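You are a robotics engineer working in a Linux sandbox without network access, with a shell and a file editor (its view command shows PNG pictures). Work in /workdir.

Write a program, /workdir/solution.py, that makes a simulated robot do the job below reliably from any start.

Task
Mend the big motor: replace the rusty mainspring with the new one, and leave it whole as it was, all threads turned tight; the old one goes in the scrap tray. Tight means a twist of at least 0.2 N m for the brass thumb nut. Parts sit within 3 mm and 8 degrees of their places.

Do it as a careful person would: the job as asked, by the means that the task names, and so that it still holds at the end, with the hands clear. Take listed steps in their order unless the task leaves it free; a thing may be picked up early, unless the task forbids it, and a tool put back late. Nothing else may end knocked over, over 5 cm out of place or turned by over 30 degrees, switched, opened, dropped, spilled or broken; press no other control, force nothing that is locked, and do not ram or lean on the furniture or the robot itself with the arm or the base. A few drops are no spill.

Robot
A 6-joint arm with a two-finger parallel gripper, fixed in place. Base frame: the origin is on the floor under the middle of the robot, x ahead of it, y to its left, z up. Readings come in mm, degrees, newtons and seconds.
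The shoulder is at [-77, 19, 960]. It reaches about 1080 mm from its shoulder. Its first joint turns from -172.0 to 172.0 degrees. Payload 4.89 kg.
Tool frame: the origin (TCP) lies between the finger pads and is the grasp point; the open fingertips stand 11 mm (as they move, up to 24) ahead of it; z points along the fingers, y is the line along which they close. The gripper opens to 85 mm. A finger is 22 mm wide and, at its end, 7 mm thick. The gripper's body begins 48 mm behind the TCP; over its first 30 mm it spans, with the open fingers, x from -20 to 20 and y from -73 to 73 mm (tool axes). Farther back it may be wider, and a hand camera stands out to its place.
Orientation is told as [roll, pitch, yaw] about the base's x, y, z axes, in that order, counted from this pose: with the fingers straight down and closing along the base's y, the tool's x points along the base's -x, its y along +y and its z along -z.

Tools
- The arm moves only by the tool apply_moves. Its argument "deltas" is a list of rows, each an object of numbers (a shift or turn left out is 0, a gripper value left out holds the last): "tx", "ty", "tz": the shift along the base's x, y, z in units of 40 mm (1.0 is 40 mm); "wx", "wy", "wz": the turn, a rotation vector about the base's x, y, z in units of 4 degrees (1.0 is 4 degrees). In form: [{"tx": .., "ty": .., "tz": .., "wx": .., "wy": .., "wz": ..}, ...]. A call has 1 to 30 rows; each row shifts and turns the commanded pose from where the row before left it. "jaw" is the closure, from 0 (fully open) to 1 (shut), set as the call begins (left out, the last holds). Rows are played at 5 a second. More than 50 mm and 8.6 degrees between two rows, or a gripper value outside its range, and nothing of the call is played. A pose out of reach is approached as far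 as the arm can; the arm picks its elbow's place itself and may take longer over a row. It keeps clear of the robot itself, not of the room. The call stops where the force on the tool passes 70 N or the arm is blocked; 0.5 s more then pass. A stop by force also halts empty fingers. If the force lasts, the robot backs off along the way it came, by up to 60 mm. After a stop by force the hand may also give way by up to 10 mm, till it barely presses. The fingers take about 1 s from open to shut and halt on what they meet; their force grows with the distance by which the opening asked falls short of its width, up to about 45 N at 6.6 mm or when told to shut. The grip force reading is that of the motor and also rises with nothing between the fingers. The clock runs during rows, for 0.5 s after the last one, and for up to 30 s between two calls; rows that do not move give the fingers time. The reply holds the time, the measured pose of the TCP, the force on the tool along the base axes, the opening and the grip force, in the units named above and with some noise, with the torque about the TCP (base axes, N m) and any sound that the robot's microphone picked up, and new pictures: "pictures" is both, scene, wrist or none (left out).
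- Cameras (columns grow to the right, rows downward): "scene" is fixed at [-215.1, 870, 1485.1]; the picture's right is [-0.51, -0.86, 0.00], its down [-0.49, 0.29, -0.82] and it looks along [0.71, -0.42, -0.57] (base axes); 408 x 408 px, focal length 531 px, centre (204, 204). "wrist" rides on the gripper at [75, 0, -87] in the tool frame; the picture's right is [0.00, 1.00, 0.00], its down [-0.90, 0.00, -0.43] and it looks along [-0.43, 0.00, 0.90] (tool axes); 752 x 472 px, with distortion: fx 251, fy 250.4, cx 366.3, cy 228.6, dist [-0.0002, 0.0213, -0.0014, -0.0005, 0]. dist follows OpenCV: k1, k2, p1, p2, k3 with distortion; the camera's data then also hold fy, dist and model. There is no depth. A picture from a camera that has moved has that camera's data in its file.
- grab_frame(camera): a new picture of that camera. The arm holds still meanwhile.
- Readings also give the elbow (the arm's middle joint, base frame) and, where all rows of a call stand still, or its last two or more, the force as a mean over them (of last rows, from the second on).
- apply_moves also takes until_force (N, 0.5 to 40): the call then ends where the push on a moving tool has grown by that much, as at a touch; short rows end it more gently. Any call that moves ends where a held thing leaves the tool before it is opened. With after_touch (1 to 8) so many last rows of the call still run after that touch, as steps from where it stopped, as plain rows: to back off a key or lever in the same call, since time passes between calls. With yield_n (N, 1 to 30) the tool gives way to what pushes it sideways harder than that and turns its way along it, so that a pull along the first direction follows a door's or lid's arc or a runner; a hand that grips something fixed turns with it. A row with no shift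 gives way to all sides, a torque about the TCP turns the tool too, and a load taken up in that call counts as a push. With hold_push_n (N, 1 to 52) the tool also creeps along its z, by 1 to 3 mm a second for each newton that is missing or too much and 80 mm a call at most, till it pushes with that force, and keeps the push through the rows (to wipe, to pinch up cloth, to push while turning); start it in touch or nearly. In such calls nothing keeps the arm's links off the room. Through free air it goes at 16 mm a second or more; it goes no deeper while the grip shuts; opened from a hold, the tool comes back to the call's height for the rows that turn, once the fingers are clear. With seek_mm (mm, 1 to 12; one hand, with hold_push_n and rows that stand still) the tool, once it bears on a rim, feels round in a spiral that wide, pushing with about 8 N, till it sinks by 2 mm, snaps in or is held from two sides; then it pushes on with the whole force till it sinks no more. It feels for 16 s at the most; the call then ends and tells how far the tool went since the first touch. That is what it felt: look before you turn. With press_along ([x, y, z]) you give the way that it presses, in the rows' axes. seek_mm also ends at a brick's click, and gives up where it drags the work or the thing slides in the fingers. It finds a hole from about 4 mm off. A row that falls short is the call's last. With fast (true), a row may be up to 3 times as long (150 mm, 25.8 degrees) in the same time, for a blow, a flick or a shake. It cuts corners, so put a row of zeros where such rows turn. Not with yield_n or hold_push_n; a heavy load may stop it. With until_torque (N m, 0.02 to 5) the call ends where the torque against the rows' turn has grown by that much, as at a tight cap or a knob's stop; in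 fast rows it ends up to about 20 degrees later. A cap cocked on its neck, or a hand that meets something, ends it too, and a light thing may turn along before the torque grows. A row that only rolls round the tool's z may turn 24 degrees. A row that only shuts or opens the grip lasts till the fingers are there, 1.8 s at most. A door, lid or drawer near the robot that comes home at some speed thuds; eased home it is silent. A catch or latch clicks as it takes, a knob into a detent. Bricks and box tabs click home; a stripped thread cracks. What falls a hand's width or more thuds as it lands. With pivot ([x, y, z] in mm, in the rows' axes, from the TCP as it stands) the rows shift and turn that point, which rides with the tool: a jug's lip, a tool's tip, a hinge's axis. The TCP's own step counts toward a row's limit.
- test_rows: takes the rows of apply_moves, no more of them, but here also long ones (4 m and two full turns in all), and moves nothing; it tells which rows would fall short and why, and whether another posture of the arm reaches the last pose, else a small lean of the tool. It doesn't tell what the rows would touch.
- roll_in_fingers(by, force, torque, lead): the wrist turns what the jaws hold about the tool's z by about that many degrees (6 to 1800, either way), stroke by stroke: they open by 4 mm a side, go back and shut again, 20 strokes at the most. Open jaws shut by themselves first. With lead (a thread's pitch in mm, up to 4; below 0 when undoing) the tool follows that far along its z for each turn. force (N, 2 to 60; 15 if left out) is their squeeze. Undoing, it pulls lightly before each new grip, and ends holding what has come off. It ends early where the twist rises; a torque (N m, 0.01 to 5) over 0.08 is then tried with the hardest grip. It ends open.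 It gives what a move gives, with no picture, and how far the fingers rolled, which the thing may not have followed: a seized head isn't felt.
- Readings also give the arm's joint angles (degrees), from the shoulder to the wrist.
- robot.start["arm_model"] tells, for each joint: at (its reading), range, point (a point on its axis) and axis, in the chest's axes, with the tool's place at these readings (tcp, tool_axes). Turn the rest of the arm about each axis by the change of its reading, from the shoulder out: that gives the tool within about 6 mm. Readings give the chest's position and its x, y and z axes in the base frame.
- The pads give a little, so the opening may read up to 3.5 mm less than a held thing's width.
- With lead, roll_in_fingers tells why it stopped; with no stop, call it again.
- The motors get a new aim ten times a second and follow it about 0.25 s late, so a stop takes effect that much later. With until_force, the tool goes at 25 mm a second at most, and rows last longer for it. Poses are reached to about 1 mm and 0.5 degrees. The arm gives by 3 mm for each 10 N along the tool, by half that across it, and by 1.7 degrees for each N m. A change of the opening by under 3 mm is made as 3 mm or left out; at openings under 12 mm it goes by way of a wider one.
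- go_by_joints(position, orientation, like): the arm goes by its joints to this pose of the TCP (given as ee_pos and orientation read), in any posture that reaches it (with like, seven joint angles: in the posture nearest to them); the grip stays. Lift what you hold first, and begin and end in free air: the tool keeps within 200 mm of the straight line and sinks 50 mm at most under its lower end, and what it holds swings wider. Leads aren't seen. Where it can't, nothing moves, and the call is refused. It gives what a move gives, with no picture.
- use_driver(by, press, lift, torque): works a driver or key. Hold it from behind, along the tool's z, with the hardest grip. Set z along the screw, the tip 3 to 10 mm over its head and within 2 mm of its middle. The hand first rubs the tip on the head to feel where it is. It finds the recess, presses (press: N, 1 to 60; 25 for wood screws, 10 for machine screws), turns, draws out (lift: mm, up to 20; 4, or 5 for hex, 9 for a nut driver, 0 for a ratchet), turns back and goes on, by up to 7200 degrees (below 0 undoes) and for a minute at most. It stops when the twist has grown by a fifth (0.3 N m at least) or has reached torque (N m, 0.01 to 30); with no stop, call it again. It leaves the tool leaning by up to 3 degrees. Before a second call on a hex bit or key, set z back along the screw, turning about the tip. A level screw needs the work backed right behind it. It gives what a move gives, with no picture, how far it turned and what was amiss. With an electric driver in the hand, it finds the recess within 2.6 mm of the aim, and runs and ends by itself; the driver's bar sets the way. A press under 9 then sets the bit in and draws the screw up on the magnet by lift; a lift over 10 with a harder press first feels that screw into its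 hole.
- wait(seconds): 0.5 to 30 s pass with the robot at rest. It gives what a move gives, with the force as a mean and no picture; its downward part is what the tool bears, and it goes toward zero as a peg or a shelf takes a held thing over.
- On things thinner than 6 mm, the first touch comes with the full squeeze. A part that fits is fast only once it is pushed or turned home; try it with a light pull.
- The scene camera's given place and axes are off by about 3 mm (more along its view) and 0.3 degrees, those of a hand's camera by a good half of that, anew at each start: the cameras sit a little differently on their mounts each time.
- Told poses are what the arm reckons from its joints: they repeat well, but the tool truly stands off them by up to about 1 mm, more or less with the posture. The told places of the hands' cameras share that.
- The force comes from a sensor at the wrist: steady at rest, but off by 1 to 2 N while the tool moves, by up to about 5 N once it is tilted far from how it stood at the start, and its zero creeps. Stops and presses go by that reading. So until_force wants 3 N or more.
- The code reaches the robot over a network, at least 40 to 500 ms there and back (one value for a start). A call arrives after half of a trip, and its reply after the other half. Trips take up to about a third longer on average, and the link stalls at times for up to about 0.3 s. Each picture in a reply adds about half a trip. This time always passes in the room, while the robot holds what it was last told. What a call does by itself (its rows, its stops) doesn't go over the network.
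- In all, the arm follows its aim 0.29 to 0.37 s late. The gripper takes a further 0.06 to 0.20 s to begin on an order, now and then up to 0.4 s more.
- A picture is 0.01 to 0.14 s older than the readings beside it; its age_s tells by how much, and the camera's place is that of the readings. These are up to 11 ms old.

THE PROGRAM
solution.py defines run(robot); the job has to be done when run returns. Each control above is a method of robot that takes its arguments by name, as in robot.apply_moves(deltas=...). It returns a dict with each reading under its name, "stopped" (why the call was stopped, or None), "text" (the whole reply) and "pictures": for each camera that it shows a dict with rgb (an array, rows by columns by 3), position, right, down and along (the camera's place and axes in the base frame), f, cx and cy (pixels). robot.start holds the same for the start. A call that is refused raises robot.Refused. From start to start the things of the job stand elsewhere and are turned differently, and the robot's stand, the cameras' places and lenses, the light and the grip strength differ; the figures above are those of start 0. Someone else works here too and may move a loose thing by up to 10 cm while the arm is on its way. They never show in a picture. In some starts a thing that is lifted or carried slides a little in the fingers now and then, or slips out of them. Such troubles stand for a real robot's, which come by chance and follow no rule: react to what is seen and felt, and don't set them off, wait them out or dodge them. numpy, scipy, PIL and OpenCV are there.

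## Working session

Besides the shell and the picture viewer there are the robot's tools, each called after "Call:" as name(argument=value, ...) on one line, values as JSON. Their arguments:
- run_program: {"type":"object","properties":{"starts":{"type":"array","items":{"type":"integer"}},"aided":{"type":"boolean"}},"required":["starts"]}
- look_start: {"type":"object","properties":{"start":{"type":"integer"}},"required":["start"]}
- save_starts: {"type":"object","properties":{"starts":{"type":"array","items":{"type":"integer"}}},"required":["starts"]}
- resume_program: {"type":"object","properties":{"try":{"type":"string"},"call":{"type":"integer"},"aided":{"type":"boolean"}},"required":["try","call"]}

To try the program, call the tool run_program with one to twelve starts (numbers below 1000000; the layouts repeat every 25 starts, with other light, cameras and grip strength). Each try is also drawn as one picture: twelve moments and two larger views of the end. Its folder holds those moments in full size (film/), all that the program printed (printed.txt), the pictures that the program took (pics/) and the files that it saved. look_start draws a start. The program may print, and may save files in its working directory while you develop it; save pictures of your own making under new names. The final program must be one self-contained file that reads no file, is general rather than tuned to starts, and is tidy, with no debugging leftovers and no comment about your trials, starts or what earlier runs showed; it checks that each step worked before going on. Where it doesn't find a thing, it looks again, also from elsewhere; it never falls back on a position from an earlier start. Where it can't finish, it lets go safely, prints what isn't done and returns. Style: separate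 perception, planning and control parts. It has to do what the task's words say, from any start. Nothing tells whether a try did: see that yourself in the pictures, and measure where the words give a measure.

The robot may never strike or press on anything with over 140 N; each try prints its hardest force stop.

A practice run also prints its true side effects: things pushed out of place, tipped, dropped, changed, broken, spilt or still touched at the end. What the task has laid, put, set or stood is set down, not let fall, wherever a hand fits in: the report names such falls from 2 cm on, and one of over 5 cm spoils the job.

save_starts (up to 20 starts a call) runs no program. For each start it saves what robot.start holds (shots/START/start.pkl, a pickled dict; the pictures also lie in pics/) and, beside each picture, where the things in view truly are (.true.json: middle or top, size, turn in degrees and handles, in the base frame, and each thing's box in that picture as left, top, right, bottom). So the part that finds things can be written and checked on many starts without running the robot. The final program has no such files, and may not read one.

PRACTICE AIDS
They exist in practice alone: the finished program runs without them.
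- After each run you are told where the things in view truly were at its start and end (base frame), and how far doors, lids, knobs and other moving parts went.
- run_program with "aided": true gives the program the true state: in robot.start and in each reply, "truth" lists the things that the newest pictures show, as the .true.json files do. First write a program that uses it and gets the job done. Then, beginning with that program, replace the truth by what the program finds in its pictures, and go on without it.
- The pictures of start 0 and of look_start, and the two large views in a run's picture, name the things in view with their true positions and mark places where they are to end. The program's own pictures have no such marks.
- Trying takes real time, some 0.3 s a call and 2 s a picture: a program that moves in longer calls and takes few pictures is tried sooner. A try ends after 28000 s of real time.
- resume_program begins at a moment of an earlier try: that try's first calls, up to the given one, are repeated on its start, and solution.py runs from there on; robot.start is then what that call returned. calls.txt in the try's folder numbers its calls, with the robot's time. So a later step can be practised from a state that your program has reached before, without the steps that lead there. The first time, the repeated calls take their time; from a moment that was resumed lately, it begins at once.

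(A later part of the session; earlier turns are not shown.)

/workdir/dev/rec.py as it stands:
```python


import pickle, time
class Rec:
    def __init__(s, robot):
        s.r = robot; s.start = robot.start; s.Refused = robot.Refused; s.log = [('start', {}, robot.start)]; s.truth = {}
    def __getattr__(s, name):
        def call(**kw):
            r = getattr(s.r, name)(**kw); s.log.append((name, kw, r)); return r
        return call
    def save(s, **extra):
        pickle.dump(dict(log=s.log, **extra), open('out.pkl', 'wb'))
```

```bash
cd /workdir; wc -l src/*.py; cat src/a_parts.py; cat build.sh
```

```text
  189 src/a_parts.py
  519 src/b_see.py
  324 src/c_plan.py
  169 src/d_arm.py
  578 src/e_job.py
 1779 total
"""Mend the big clockwork motor: strip it, swap the mainspring, and build it up again.

Lengths are in mm and angles in degrees. The file has five parts: the things of the job, perception,
planning, control, and the job itself. The motor's own frame lies on the bench under its middle, with
its first axis along the top plate, pointing away from the winding knob.
"""
from dataclasses import dataclass, replace

import cv2
import numpy as np
from scipy import ndimage
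from scipy.optimize import least_squares, minimize
from scipy.signal import fftconvolve
from scipy.spatial.transform import Rotation

UP = np.array([0.0, 0.0, 1.0])


class Trouble(Exception):
    """A step did not work out."""


class Missing(Trouble):
    """A thing was looked for everywhere in vain."""


class Dropped(Trouble):
    """The fingers lost a part, at about this place."""

    def __init__(self, part, place):
        super().__init__(f"the {part.name} slipped out of the fingers")
        self.part, self.place = part, place


def heading(yaw):
    return np.array([np.cos(np.radians(yaw)), np.sin(np.radians(yaw)), 0.0])


def bearing(vector):
    return float(np.degrees(np.arctan2(vector[1], vector[0])))


def wrap(angle, period=360.0):
    return (angle + period / 2) % period - period / 2


def flat(vector):
    return float(np.hypot(vector[0], vector[1]))


def at_height(point, z):
    return np.array([point[0], point[1], z], float)


def unit(vector):
    return vector / max(np.linalg.norm(vector), 1e-9)


def turn(axis, angle):
    return Rotation.from_euler(axis, angle, degrees=True).as_matrix()


@dataclass(frozen=True, eq=False)
class Place:
    """Where an upright thing stands: the middle of its foot, and its turn about the vertical."""
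    foot: np.ndarray
    yaw: float = 0.0

    def point(self, along=0.0, across=0.0, up=0.0):
        return self.foot + along * heading(self.yaw) + across * heading(self.yaw + 90) + up * UP


@dataclass(frozen=True, eq=False)
class Lie:
    """How a round thing lies, upright or not: its middle, and its axis from foot to top."""
    middle: np.ndarray
    axis: np.ndarray

    @property
    def tilt(self):
        return float(np.degrees(np.arctan2(flat(self.axis), self.axis[2])))


# ======================================================================================================
# The things of the job
# ======================================================================================================

@dataclass(frozen=True, eq=False)
class Edge:
    """A level edge of a thing: its height over the foot, and points on it with their outward normals."""
    height: float
    points: np.ndarray
    normals: np.ndarray
    weight: float = 1.0
    blur: float = 0.0
    near_side: bool = False


def circles(height, radius, centres=((0.0, 0.0),), **details):
    angles = np.linspace(0, 2 * np.pi, int(24 * radius) + 24, endpoint=False)
    ring = np.column_stack([np.cos(angles), np.sin(angles)])
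    points = np.concatenate([np.asarray(centre) + radius * ring for centre in centres])
    return Edge(height, points, np.tile(ring, (len(centres), 1)), **details)


def sides(height, axis, distance, stretch, **details):
    """Two straight edges that face along an axis at that distance, each stretch mirrored about the axis."""
    steps = np.arange(*stretch, 0.25)
    points = np.array([(side * distance, end * step) for side in (-1, 1) for end in (-1, 1) for step in steps])
    normals = np.sign(points) * (1, 0)
    order = [axis, 1 - axis]
    return Edge(height, points[:, order], normals[:, order], **details)


@dataclass(frozen=True, eq=False)
class Part:
    """A part that comes off the motor. Heights are counted from its own foot unless they say otherwise."""
    name: str
    edges: tuple
    clear_score: float   # how well its edges fit at the least when it is in plain view
    colour: str
    steps: tuple         # of a round part: radius, bottom and top of each cylinder that it is made of ...
    bores: tuple         # ... radius and height of each open end of its bore ...
    rests: tuple         # ... and the tilts at which it can lie on the bench
    radius: float        # of the room that it takes on the bench
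    height: float
    width: float         # between the fingers
    tips: float          # height of the fingertips in the grasp
    along: float         # its place in the motor's frame ...
    seat: float          # ... the height of its foot there, over the bench ...
    entries: tuple       # ... the heights at which its foot meets the tip of a post ...
    drive: float = 0.0   # ... and how far it must be screwed or pressed down from where it comes to rest


ARBOR, PIN, STUD = -24.0, 12.5, 63.5
MOTOR_SIZE = (170.0, 104.0)
PLATE_SIZE, PLATE_TOP = (152.0, 50.8), 58.0
PLATE_HOLES = np.array([[(i - 5.5) * 12.7, (j - 1.5) * 12.7] for i in range(12) for j in range(4)])
TRAY_SIZE, TRAY_FLOOR, TRAY_HEIGHT = (115.0, 100.0), 4.0, 24.0

HOLE = (circles(0.0, 2.05),)
BASE = (sides(9.0, 0, 84.7, (36, 48)), sides(9.0, 1, 51.7, (0, 80)))
PLATE_KEY = (circles(11.8, 3.2, [(ARBOR, 0)]), circles(11.8, 2.8, [(PIN, 0)]))

KNOB = Part("winding knob", (circles(17.4, 14.0), circles(0.0, 14.4, weight=0.5, blur=0.5, near_side=True)),
            clear_score=0.53, colour="black",
            steps=((14.6, 0.0, 15.1), (13.2, 15.1, 19.1)), bores=((2.0, 0.0),), rests=(0, 90, 180),
            radius=15.0, height=19.2, width=30.0, tips=3.0, along=ARBOR, seat=62.0, entries=(76.0,), drive=3.0)
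NUTS = tuple(Part(name, (circles(12.9, 11.9, blur=0.5), circles(12.9, 3.2)),
                  clear_score=0.46, colour="brass",
                  steps=((7.0, 0.0, 4.0), (12.3, 4.0, 13.0)), bores=((3.2, 0.0), (3.2, 13.0)), rests=(0, 90, 180),
                  radius=12.5, height=12.9, width=24.8, tips=2.0, along=along, seat=58.0, entries=(67.0,), drive=6.0)
             for name, along in (("first thumb nut", -STUD), ("second thumb nut", STUD)))
PLATE = Part("top plate", (circles(11.8, 2.05, PLATE_HOLES), sides(12.0, 0, 76.0, (0, 23), weight=0.25),
                           sides(12.0, 1, 25.4, (0, 74), weight=0.25)),
             clear_score=0.5, colour="green", steps=(), bores=(), rests=(),
             radius=80.0, height=12.0, width=50.7, tips=1.5, along=0.0, seat=46.0, entries=(66.0, 57.0))
UPTURNED_PLATE = replace(PLATE, edges=(circles(1.0, 2.05, PLATE_HOLES), PLATE.edges[2]), clear_score=0.36)
RATCHET = Part("ratchet wheel", (circles(18.9, 8.0), circles(19.7, 3.5)),
               clear_score=0.45, colour="steel",
               steps=((12.9, 0.0, 5.9), (7.7, 5.9, 19.5)), bores=((3.2, 0.0), (3.2, 19.5)), rests=(0, 111, 180),
               radius=14.0, height=19.7, width=16.0, tips=8.0, along=ARBOR, seat=33.7, entries=(76.0,))
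WHEEL = Part("train wheel", (circles(36.9, 7.0, weight=0.5), circles(37.7, 2.95), circles(23.5, 20.4, blur=0.7)),
             clear_score=0.45, colour="brass",
             steps=((7.9, 0.0, 19.5), (20.9, 19.5, 23.2), (6.8, 23.2, 37.3)),
             bores=((2.9, 0.0), (2.9, 37.3)), rests=(0, 57, 135, 180),
             radius=21.5, height=37.7, width=13.9, tips=24.5, along=PIN, seat=15.7, entries=(62.0,))
OLD_SPRING = Part("rusty mainspring", (circles(18.0, 25.6), circles(18.0, 5.2), circles(18.0, 3.1)),
                  clear_score=0.41, colour="rust",
                  steps=((29.0, 0.0, 3.5), (25.8, 3.5, 18.0)), bores=((3.1, 0.0), (3.1, 18.0)), rests=(0, 180),
                  radius=30.0, height=18.2, width=52.0, tips=5.0, along=ARBOR, seat=15.7, entries=(76.0,))
NEW_SPRING = replace(OLD_SPRING, name="new mainspring", clear_score=0.62, colour="blue",
                     edges=(circles(18.1, 24.4), circles(17.5, 6.1), circles(18.1, 3.5)))
STACK = (KNOB, *NUTS, PLATE, RATCHET, WHEEL)    # what has to come off to get at the mainspring, in that order


def footprint(part):
    return PLATE_SIZE if part is PLATE else part.radius


def extent(part, lie, direction):
    """How far a round part reaches from its middle in a direction."""
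    along = lie.axis @ direction
    return max((z - part.height / 2) * along + radius * np.sqrt(max(1 - along ** 2, 0))
               for radius, *ends in part.steps for z in ends)


def underside(part, lie):
    return lie.middle[..., 2] - extent(part, lie, -UP)
#!/bin/bash
cd /workdir; cat src/[a-e]_*.py > solution.py
if [ -n "$1" ]; then cat dev/rec.py >> solution.py; for f in "$@"; do cat dev/$f.py >> solution.py; done; fi
python3 -m py_compile solution.py
```

```bash
cd /workdir; cat src/b_see.py
```

```text
# ======================================================================================================
# Perception
# ======================================================================================================

FINGER_ROW = 262    # above this row the hand camera's picture is free of the fingers


class View:
    """A picture with its camera. The mount is the camera's true shift and turn from its told place."""

    def __init__(self, picture, mount=(0, 0, 0, 0, 0, 0)):
        self.rgb = picture["rgb"]
        self.told_origin = np.asarray(picture["position"], float)
        self.told_axes = np.column_stack([picture["right"], picture["down"], picture["along"]])
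        self.focal = np.array([picture["f"], picture.get("fy", picture["f"])])
        self.centre = np.array([picture["cx"], picture["cy"]])
        self.distortion = np.asarray(picture.get("dist", np.zeros(5)), float)
        self.remount(mount)

    def remount(self, mount):
        self.origin = self.told_origin + self.told_axes @ mount[:3]
        self.axes = self.told_axes @ Rotation.from_rotvec(mount[3:6], degrees=True).as_matrix()

    def project(self, points):
        local = (np.asarray(points, float) - self.origin) @ self.axes
        depth = np.maximum(local[..., 2], 1.0)
        x, y = local[..., 0] / depth, local[..., 1] / depth
        k1, k2, p1, p2, k3 = self.distortion
        r2 = np.minimum(x * x + y * y, 9.0)
        gain = 1 + r2 * (k1 + r2 * (k2 + r2 * k3))
        bent = np.stack([x * gain + 2 * p1 * x * y + p2 * (r2 + 2 * x * x),
                         y * gain + 2 * p2 * x * y + p1 * (r2 + 2 * y * y)], -1)
        return bent * self.focal + self.centre

    def pixel_size(self, point):
        return float((point - self.origin) @ self.axes[:, 2] / self.focal[0])

    def behind(self, point, z):
        """Where the line of sight through a point meets this height."""
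        return self.origin + (point - self.origin) * (z - self.origin[2]) / (point[2] - self.origin[2])

    def plan_view(self, grid, last_row=None, image=None):
        """The picture, or another in its stead, laid onto a level grid; and the cells shown above a row."""
        pixels = self.project(grid.points()).astype(np.float32)
        rows, columns = self.rgb.shape[:2]
        shown = ((pixels >= 1) & (pixels <= (columns - 2, (last_row or rows) - 2))).all(-1)
        plan = cv2.remap(self.rgb if image is None else image, pixels[..., 0], pixels[..., 1], cv2.INTER_CUBIC,
                         borderMode=cv2.BORDER_REPLICATE)
        return plan.astype(np.float32), shown


@dataclass(frozen=True, eq=False)
class Grid:
    """Square cells on a level plane; half counts the cells from the middle to each side."""
    middle: np.ndarray
    half: int
    cell: float

    def point(self, column, row):
        column, row = np.broadcast_arrays(column, row)
        return self.middle + self.cell * np.stack([column - self.half, row - self.half, 0 * row], -1)

    def points(self):
        cells = np.arange(2 * self.half + 1)
        return self.point(cells[None, :], cells[:, None])

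    def cells(self, points):
        return (np.asarray(points)[..., :2] - self.middle[:2]) / self.cell + self.half

    def covered(self, place, size):
        """The cells under a thing: size is its length and width, or the radius of a round one."""
        local = (self.points() - place.foot)[..., :2] @ turn("z", place.yaw)[:2, :2]
        if np.ndim(size):
            return (np.abs(local) <= np.divide(size, 2)).all(-1)
        return np.linalg.norm(local, axis=-1) <= size


# ---- Edges -------------------------------------------------------------------------------------------

def edge_directions(image, sigma):
    """Each cell's edge normal as a complex number of twice its angle, near unit size on a clear edge."""
    smooth = cv2.GaussianBlur(np.sqrt(image + 4), (0, 0), sigma)
    slope = (cv2.Sobel(smooth, cv2.CV_32F, 1, 0) + 1j * cv2.Sobel(smooth, cv2.CV_32F, 0, 1)) * (sigma / 8)
    doubled = (slope * slope).sum(-1)
    size = np.abs(doubled)
    return doubled / ((size + 0.03) ** 0.75 * (size + 1.0) ** 0.25)


def stamp(points, normals, half):
    """A kernel that sums how well edge directions agree with these normals at these offsets, in cells."""
    kernel = np.zeros((2 * half + 1, 2 * half + 1), np.complex64)
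    values = agreement_weights(normals)
    corner, share = np.divmod(points + half, 1.0)
    for step in ((0, 0), (0, 1), (1, 0), (1, 1)):
        columns, rows = (corner + step).astype(int).T
        np.add.at(kernel, (rows, columns), values * np.where(step, share, 1 - share).prod(1))
    return kernel[::-1, ::-1]


def agreement_weights(normals):
    """Each normal counts by its length."""
    lengths = np.hypot(*normals.T) + 1e-9
    return (normals[:, 0] - 1j * normals[:, 1]) ** 2 / lengths / lengths.sum()


def edge_template(edge, yaw, to_camera, grid):
    rotation = turn("z", yaw)[:2, :2]
    points, normals = edge.points @ rotation.T, edge.normals @ rotation.T
    if edge.near_side:
        facing = normals @ to_camera[:2] >= 0.3 * flat(to_camera)
        points, normals = points[facing], normals[facing]
    return stamp(points / grid.cell, normals, grid.half)


def edge_scorer(view, edges, grid, last_row=None):
    """A function of the yaw that tells how well the edges fit (0 to 1) with the foot in each cell."""
    layers = []
    for edge in edges:
        layer = Grid(grid.middle + edge.height * UP, int(np.hypot(*edge.points.T).max() / grid.cell) + 4, grid.cell)
        image, shown = view.plan_view(replace(layer, half=layer.half + grid.half), last_row)
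        sigma = np.hypot(0.7 * max(view.pixel_size(layer.middle), grid.cell), edge.blur) / grid.cell
        layers.append((edge, layer, edge_directions(image, sigma) * shown))

    def scores(yaw):
        fits = [fftconvolve(directions, edge_template(edge, yaw, view.origin - layer.middle, layer), "valid").real
                for edge, layer, directions in layers]
        return np.average(fits, axis=0, weights=[edge.weight for edge in edges])

    return scores


def vertex(before, at, after):
    """Where the parabola through three evenly spaced values peaks, from the middle one."""
    bend = before - 2 * at + after
    return float(np.clip(0.5 * (before - after) / bend, -1, 1)) if bend < 0 else 0.0


def summit(scores, grid):
    row, column = np.unravel_index(np.argmax(scores), scores.shape)
    if not (0 < row < 2 * grid.half and 0 < column < 2 * grid.half):
        return grid.point(column, row), 0.0
    point = grid.point(column + vertex(*scores[row, column - 1:column + 2]),
                       row + vertex(*scores[row - 1:row + 2, column]))
    return point, float(scores[row, column])


def match(view, edges, place, search, cell=0.25, swing=0.0, last_row=None):
    """The place near the given one at which the edges fit best, and how well they do."""
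    grid = Grid(place.foot, int(search / cell) + 1, cell)
    scorer = edge_scorer(view, edges, grid, last_row)
    step = 1.2 * cell
    yaws = place.yaw + step * np.arange(-np.ceil(swing / step), np.ceil(swing / step) + 1)
    fits = [summit(scorer(yaw), grid) for yaw in yaws]
    scores = [score for _, score in fits]
    best = int(np.argmax(scores))
    if not 0 < best < len(yaws) - 1:
        return Place(fits[best][0], yaws[best]), scores[best]
    yaw = yaws[best] + step * vertex(*scores[best - 1:best + 2])
    foot, score = summit(scorer(yaw), grid)
    return Place(foot, yaw), score


# ---- Colours -----------------------------------------------------------------------------------------

def tint(image, sigma=0.8):
    """Red and blue against green, and the brightness, all as logarithms."""
    red, green, blue = np.moveaxis(np.log(np.maximum(cv2.GaussianBlur(image, (0, 0), sigma), 0) + 6), -1, 0)
    return np.stack([red - green, blue - green, green], -1)


def tint_around(view, point, inner, outer):
    """The middling tint in a level ring around a point."""
    grid = Grid(point, 24, outer / 24)
    distance = np.linalg.norm(grid.points() - point, axis=-1)
    return np.median(tint(view.plan_view(grid)[0])[(distance >= inner) & (distance <= outer)], axis=0)


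def usual_light(view):
    return np.log(np.median(view.rgb[:FINGER_ROW, :, 1]) + 6)


def disc(diameter):
    return cv2.getStructuringElement(cv2.MORPH_ELLIPSE, (int(diameter) | 1,) * 2)


def borders(view, colour, grid, last_row=None):
    """The borders of the green or the red patches, in cells of the grid."""
    image, shown = view.plan_view(grid, last_row)
    red, blue, _ = np.moveaxis(tint(image), -1, 0)
    mask = (red < -0.1) & (blue < 0.03) if colour == "green" else (red > 0.45) & (blue > -0.3)
    mask = cv2.morphologyEx((mask & shown).astype(np.uint8), cv2.MORPH_OPEN, disc(3))
    mask = cv2.morphologyEx(mask, cv2.MORPH_CLOSE, disc(12 / grid.cell))
    return cv2.findContours(mask, cv2.RETR_EXTERNAL, cv2.CHAIN_APPROX_SIMPLE)[0]


def patches(view, colour, grid, size, last_row=None, tolerance=1.0):
    """Green or red patches that are about as large as the given box, the best fitting first."""
    found = []
    for border in borders(view, colour, grid, last_row):
        middle, box, angle = cv2.minAreaRect(border)
        misfit = np.abs(np.log((np.sort(box)[::-1] + 1) * grid.cell / size)).sum()
        if misfit < tolerance:
            found.append((misfit, Place(grid.point(*middle), angle + (90 if box[1] > box[0] else 0))))
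    return [place for _, place in sorted(found, key=lambda item: item[0])]


def has_colour(view, part, place):
    """Whether the top of a part in that place would show the right colour; brass may glare white."""
    red, blue, light = tint_around(view, place.point(up=part.height), 4, min(part.width / 2 - 1, 22))
    warm, dark = red - blue > 0.48, light < usual_light(view) - 0.25
    return {"black": dark and not warm, "steel": not warm, "brass": warm or light > np.log(200),
            "rust": warm and dark, "blue": blue > red}[part.colour]


# ---- The bench ---------------------------------------------------------------------------------------

def bare_bench(view, grid):
    """The cells in which the picture shows nothing but the bench, and the cells that it shows at all.

    A wooden floor may have nearly the bench's colour, so any sharp change of colour counts as not bare.
    """
    image, shown = view.plan_view(grid, FINGER_ROW)
    tints = tint(cv2.morphologyEx(image, cv2.MORPH_CLOSE, disc(10 / grid.cell)), 3.0 / grid.cell)
    near = shown & (np.linalg.norm(grid.points()[..., :2] - view.origin[:2], axis=-1) < 260)
    bright = near & (tints[..., 2] >= np.median(tints[near][:, 2]))
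    red, blue, light = np.moveaxis(tints - np.median(tints[bright], axis=0), -1, 0)
    like = (red / 0.2) ** 2 + (blue / 0.3) ** 2 + (np.minimum(light, 0) / 0.7) ** 2 < 1
    change = np.hypot(*np.gradient(red - blue, grid.cell))
    lines, count = ndimage.label(change > 0.016, np.ones((3, 3)))
    sharp = np.r_[False, ndimage.maximum(change, lines, np.arange(1, count + 1)) > 0.03]
    return like & ~sharp[lines] & shown, shown


def bench_edges(bare, seen, grid):
    """The long straight borders of the bare cells, each as its outward normal and its offset along that."""
    border = bare & ndimage.binary_dilation(seen & ~bare)
    lines = cv2.HoughLines(border.astype(np.uint8), 2, np.radians(0.5), int(330 / grid.cell))
    edges = []
    for distance, angle in [] if lines is None else lines[:, 0]:
        normal = np.array([np.cos(angle), np.sin(angle)])
        away = (distance - grid.half * normal.sum()) * grid.cell
        normal *= np.sign(away)
        if abs(away) > 90 and all(normal @ other < 0.9 for other, _ in edges):
            edges.append((normal, normal @ grid.middle[:2] + abs(away)))
    return edges


def sight_tray(view, around, tolerance=1.0):
    """The scrap tray's place, if the picture shows a red patch of its size."""
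    for patch in patches(view, "red", Grid(around + TRAY_HEIGHT * UP, 330, 1.5), TRAY_SIZE, FINGER_ROW, tolerance):
        return Place(at_height(patch.foot, around[2]), patch.yaw)
    return None


# ---- Loose parts -------------------------------------------------------------------------------------

def fit_plate(view, edges, guess):
    """The top plate's place and score. Its holes repeat, so the fit moves on while a neighbour is better."""
    for _ in range(10):
        before, (guess, _) = guess, match(view, edges, guess, 20.0, cell=0.6, swing=5.0)
        if flat(guess.foot - before.foot) < 6:
            break
    return match(view, edges, guess, 1.5, cell=0.25, swing=0.9)


def sight_part(view, part, guess, search, between_fingers=False):
    """The part's place, if it is seen upright near the guess."""
    place, score = match(view, part.edges, guess, search) if part.steps else fit_plate(view, part.edges, guess)
    return place if score > (0.6 if between_fingers else 1.0) * part.clear_score else None


def plate_way_round(view, place):
    """The top plate's place, turned end for end if its holes for the arbor and the pin say so."""
    ends = [place, Place(place.foot, place.yaw + 180)]
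    return max(ends, key=lambda end: match(view, PLATE_KEY, end, 0.8)[1])


def likely_places(view, part, grid):
    """Where in a wide view the part may stand, the likeliest place first."""
    if part is PLATE:
        found = patches(view, "green", replace(grid, middle=grid.middle + part.height * UP), PLATE_SIZE, tolerance=1.6)
        return [Place(patch.foot - part.height * UP, patch.yaw) for patch in found]
    scores = edge_scorer(view, part.edges, grid, FINGER_ROW)(0.0)
    peaks = (scores == ndimage.maximum_filter(scores, int(20 / grid.cell))) & (scores > 0.45 * part.clear_score)
    found = [Place(grid.point(column, row)) for row, column in np.argwhere(peaks)[np.argsort(-scores[peaks])]]
    return [place for place in found if has_colour(view, part, place)]


# ---- Parts that have fallen --------------------------------------------------------------------------

def new_things(before, after, grid, known):
    """Points at which two views from one pose differ, other than by the known (part, place) pairs.

    The poses never quite agree, so the old picture is tried both fixed to the bench and fixed to the hand.
    """
    image, shown = after.plan_view(grid)
    olds = [tint(old) for old, _ in (before.plan_view(grid), after.plan_view(grid, image=before.rgb))]
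    new = tint(image)
    new -= np.median((new - olds[0])[shown], axis=0)
    slack = disc(4 / grid.cell)
    excess = [np.maximum(new - cv2.dilate(old, slack), cv2.erode(old, slack) - new).clip(0) for old in olds]
    changed = shown & (np.linalg.norm(np.divide(excess, (0.07, 0.14, 0.5)), axis=-1).min(0) > 1)
    for part, place in known:
        for height in np.linspace(0, part.height, 3):
            cast = Place(after.behind(place.point(up=height), grid.middle[2]), place.yaw)
            changed &= ~grid.covered(cast, np.add(footprint(part), 5))
    changed = cv2.morphologyEx(changed.astype(np.uint8), cv2.MORPH_OPEN, disc(6 / grid.cell))
    changed = cv2.morphologyEx(changed, cv2.MORPH_CLOSE, disc(12 / grid.cell))
    _, _, boxes, middles = cv2.connectedComponentsWithStats(changed)
    return [grid.point(*middle) for middle, box in zip(middles[1:], boxes[1:]) if 80 < box[4] * grid.cell ** 2 < 6000]


def outline(part, slant):
    """The edges of a round part that show to an eye on its y side, at this angle from its axis (radians).

    They are its rims and the streaks of light along its flanks, and come as points a millimetre apart,
    counted from the part's middle, with their directions. Bores count thrice, as they tell the ends apart.
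    """
    points, directions = [], []
    rims = [(radius, z) for radius, *ends in part.steps for z in ends]
    rims = [rim for last, rim in zip([(0, 0)] + rims, rims) if flat(np.subtract(rim, last)) > 2]
    for radius, z in rims + 3 * list(part.bores):
        angles = np.arange(0, 2 * np.pi, 1 / radius)
        points += [np.column_stack([radius * np.cos(angles), radius * np.sin(angles), z + 0 * angles])]
        directions += [np.column_stack([-np.sin(angles), np.cos(angles), 0 * angles])]
    flanks = [(radius * np.cos(angle), radius * np.sin(angle), z) for radius, bottom, top in part.steps
              for angle in np.linspace(0, np.pi, 6) for z in np.arange(bottom + 0.5, top)]
    points, directions = np.concatenate(points + [flanks]), np.concatenate(directions + [[UP] * len(flanks)])
    x, y, z = points.T
    sine, cosine = np.sin(slant) + 1e-6, np.cos(slant) + 1e-6
    hidden = np.zeros(len(points), bool)
    for radius, bottom, top in part.steps:
        enter, leave = np.sort([(bottom + 0.2 - z) / cosine, (top - 0.2 - z) / cosine], axis=0)
        nearest = np.clip(-y / sine, np.maximum(enter, 0), leave)
        hidden |= (leave > 0) & (np.hypot(x, y + nearest * sine) < radius - 0.2)
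    return points[~hidden] - part.height / 2 * UP, directions[~hidden]


def drawn_outline(view, part, lie):
    """The pixels and normals of a round part's edges in a view, and a weight that grows with their length."""
    to_eye = unit(view.origin - lie.middle)
    side = unit(np.cross(to_eye + 1e-6, lie.axis))
    axes = np.array([side, np.cross(lie.axis, side), lie.axis])
    points, directions = outline(part, np.arccos(np.clip(to_eye @ lie.axis, -1, 1)))
    pixels = view.project(lie.middle + points @ axes)
    along = view.project(lie.middle + (points + 0.1 * directions) @ axes) - pixels
    length = 10 * np.hypot(*along.T).sum() * view.pixel_size(lie.middle)
    return pixels, along[:, ::-1] * (1, -1), np.sqrt(length / (16 * part.radius))


def trial_axes(part):
    """Directions all over the sphere, with those among them at which the part rests on the bench."""
    tilts = sorted({*part.rests, *range(12, 180, 13)})
    return [turn("yz", (tilt, yaw)) @ UP for tilt in tilts
            for yaw in np.linspace(0, 360, int(30 * np.sin(np.radians(tilt))) + 1, endpoint=False)]


class LieFinder:
    """Fits a round part's outline to several views of it, on a bench at that level."""

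    def __init__(self, views, part, level):
        self.views, self.part, self.level = views, part, level
        images = [view.rgb.astype(np.float32) for view in views]
        self.fields = [edge_directions(image, 0.9) for image in images]
        self.lights = [tint(image, 3.0)[..., 2] - usual_light(view) for image, view in zip(images, views)]

    def bright_as_it_should_be(self, middles):
        light = np.mean([ndimage.map_coordinates(light, view.project(middles).T[::-1], order=1)
                         for view, light in zip(self.views, self.lights)], axis=0)
        return {"brass": light > -0.9, "black": light < -0.4}.get(self.part.colour, True)

    def likelihood(self, lie):
        """How likely a lie is: most of all at rest on the bench, least of all sunk into it."""
        gap = underside(self.part, lie) - self.level
        unrest = (gap / 2.5) ** 2 + min(abs(lie.tilt - rest) / 10 for rest in self.part.rests) ** 2
        return np.interp(gap, (-8, -2), (0.5, 1.0)) * (0.85 + 0.15 * np.exp(-unrest))

    def rough_lies(self, middles):
        """For each direction of the part's axis, the best of the given middles: (score, lie) pairs."""
        part, around, windows = self.part, middles.mean(0), []
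        for view in self.views:
            centre = view.project(around)
            offsets = np.round(view.project(middles) - centre).astype(int)
            reach = np.abs(offsets).max()
            half = int(1.6 * np.hypot(part.radius, part.height / 2) / view.pixel_size(around)) + 3
            crop = cv2.getRectSubPix(view.rgb, (2 * (reach + half) + 1,) * 2, tuple(centre), patchType=cv2.CV_32F)
            windows.append((view, centre, half, edge_directions(crop, 1.2), tuple((offsets + reach).T[::-1])))
        plausible, found = self.bright_as_it_should_be(middles), []
        for axis in trial_axes(part):
            scores = 0
            for view, centre, half, directions, cells in windows:
                pixels, normals, weight = drawn_outline(view, part, Lie(around, axis))
                scores += weight * fftconvolve(directions, stamp(pixels - centre, normals, half), "valid").real[cells]
            scores *= plausible * self.likelihood(Lie(middles, axis)) / len(windows)
            found.append((scores.max(), Lie(middles[np.argmax(scores)], axis)))
        return found

    def score(self, lie):
        fits = []
        for view, field in zip(self.views, self.fields):
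            pixels, normals, weight = drawn_outline(view, self.part, lie)
            fits.append(weight * ndimage.map_coordinates(field, pixels.T[::-1], order=1) @ agreement_weights(normals))
        return float(np.mean(fits).real * self.likelihood(lie) * np.all(self.bright_as_it_should_be(lie.middle[None])))

    def refine(self, rough):
        across = np.linalg.svd(rough.axis[None])[2][1:]

        def lie_for(state):
            return Lie(rough.middle + state[:3], unit(rough.axis + state[3:] @ across / 15))

        options = {"initial_simplex": np.vstack([np.zeros(5), 1.2 * np.eye(5)]), "xatol": 0.1, "fatol": 0.002}
        best = minimize(lambda state: -self.score(lie_for(state)), np.zeros(5), method="Nelder-Mead", options=options)
        return lie_for(best.x)

    def find_near(self, line):
        """How the part lies, if the views show it near a line, given as points from the bench upward."""
        span = np.arange(-1, 1.01, 0.05) * (10 + 0.6 * self.part.radius)
        middles = (line[:, None] + [(x, y, 0) for x in span for y in span]).reshape(-1, 3)
        starts = []
        for layer in np.array_split(middles, 2):
            taken = []
            for _, lie in sorted(self.rough_lies(layer), key=lambda found: -found[0]):
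                if len(taken) < 7 and all(lie.axis @ other.axis < 0.8 for other in taken):
                    taken.append(lie)
            starts += taken
        lie = max(map(self.refine, starts), key=self.score)
        return lie if self.score(lie) > 0.18 else None


def sight_fallen_plate(views, guess):
    """How the top plate lies (its axis along its length) and how far it is rolled about that, from several views.

    A box is fitted to its green outlines. Glare and shade leave parts of those out, so a box that reaches
    beyond them counts as the lesser miss.
    """
    corners = np.array(np.meshgrid(*[(-0.5, 0.5)] * 3)).reshape(3, -1).T * (*PLATE_SIZE, PLATE.height)
    fan = np.array([heading(yaw)[:2] for yaw in range(0, 360, 15)]).T
    grid, reaches = Grid(guess.point(up=PLATE.height), 125, 1.0), []
    for view in views:
        found = [border[:, 0] for border in borders(view, "green", grid) if cv2.contourArea(border) > 80]
        if not found:
            return None
        reaches.append((view.project(grid.point(*np.concatenate(found).T)) @ fan).max(0))

    def misses(state):
        points = state[:3] + corners @ turn("xyz", state[3:]).T
        beyond = np.concatenate([(view.project(points) @ fan).max(0) - reach for view, reach in zip(views, reaches)])
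        return np.minimum(beyond, 0.4 * beyond)

    starts = [np.r_[guess.point(up=6 + abs(roll) / 3), roll, 0, guess.yaw] for roll in (-50, 0, 50, 90)]
    best = min((least_squares(misses, start, loss="cauchy") for start in starts), key=lambda fit: fit.cost)
    if np.median(np.abs(best.fun)) > 2:
        return None
    return Lie(best.x[:3], turn("xyz", best.x[3:])[:, 0]), abs(wrap(best.x[3], 180))


# ---- The motor and the camera's mount ----------------------------------------------------------------

def sight_motor(view, guess):
    """The whole motor's place from one view above it, if its top plate is seen near the guess."""
    top = Place(guess.point(up=PLATE_TOP), guess.yaw)
    for patch in patches(view, "green", Grid(top.foot, 160, 1.0), PLATE_SIZE) + [top]:
        start = Place(patch.foot - PLATE.height * UP, patch.yaw)
        plate, score = match(view, PLATE.edges, start, 22.0, cell=0.7, swing=10.0)
        if score > 0.25:
            ends = [Place(plate.foot - PLATE.seat * UP, plate.yaw + half_turn) for half_turn in (0, 180)]
            knobs = [match(view, KNOB.edges, Place(end.point(ARBOR, 0, KNOB.seat)), 4.0)[1] for end in ends]
            return ends[int(np.argmax(knobs))]
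    return None


def sight_base(view, guess):
    """The place of the motor's base from a view straight above it, whatever parts are on it."""
    for search, swing in ((5.0, 2.0), (110.0, 30.0)):
        rough, _ = match(view, BASE, guess, search, cell=0.6 + search / 100, swing=swing)
        place, score = match(view, BASE, rough, 1.5, cell=0.25, swing=0.9)
        if score > 0.35:
            return place
    return None


def fit_mount(views, motor):
    """The hand camera's mount and the motor's place that best explain the top plate's holes.

    Upright views cannot tell the camera's height on the hand from the bench's, so it is left as told.
    """
    holes = [hole for hole in PLATE_HOLES
             if np.hypot(abs(hole[0]) - STUD, hole[1]) > 15 and np.hypot(hole[0] - ARBOR, hole[1]) > 18]
    along_hand = UP @ views[0].told_axes

    def hole_points(state):
        place = Place(state[6:9], state[9])
        return np.array([place.point(*hole, PLATE_TOP - 0.2) for hole in holes])

    def misses(state, seen):
        points = hole_points(state)
        for view in views:
            view.remount(state)
        return np.concatenate([view.project(points[found]) - pixels for view, (found, pixels) in zip(views, seen)])

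    def costs(state, seen, scale):
        miss = misses(state, seen)
        tempered = miss / (1 + (miss ** 2).sum(1, keepdims=True) / scale ** 2) ** 0.4
        return np.r_[tempered.ravel(), state[:3] / 5, state[3:6] / 0.2, 10 * state[:3] @ along_hand]

    state = np.r_[np.zeros(6), motor.foot, motor.yaw]
    for search in (5.0, 2.0, 1.2):
        seen = []
        for view in views:
            view.remount(state)
            fits = [match(view, HOLE, Place(point), search, cell=0.2) for point in hole_points(state)]
            found = [i for i, (_, score) in enumerate(fits) if score > 0.3]
            seen.append((found, view.project(np.reshape([fits[i][0].foot for i in found], (-1, 3)))))
        state = least_squares(costs, state, args=(seen, 0.4 * search)).x
    if np.sum(np.hypot(*misses(state, seen).T) < 0.7) < 10 * len(views):
        raise Trouble("the top plate's holes were not seen clearly")
    return state[:6], Place(state[6:9], state[9])
```

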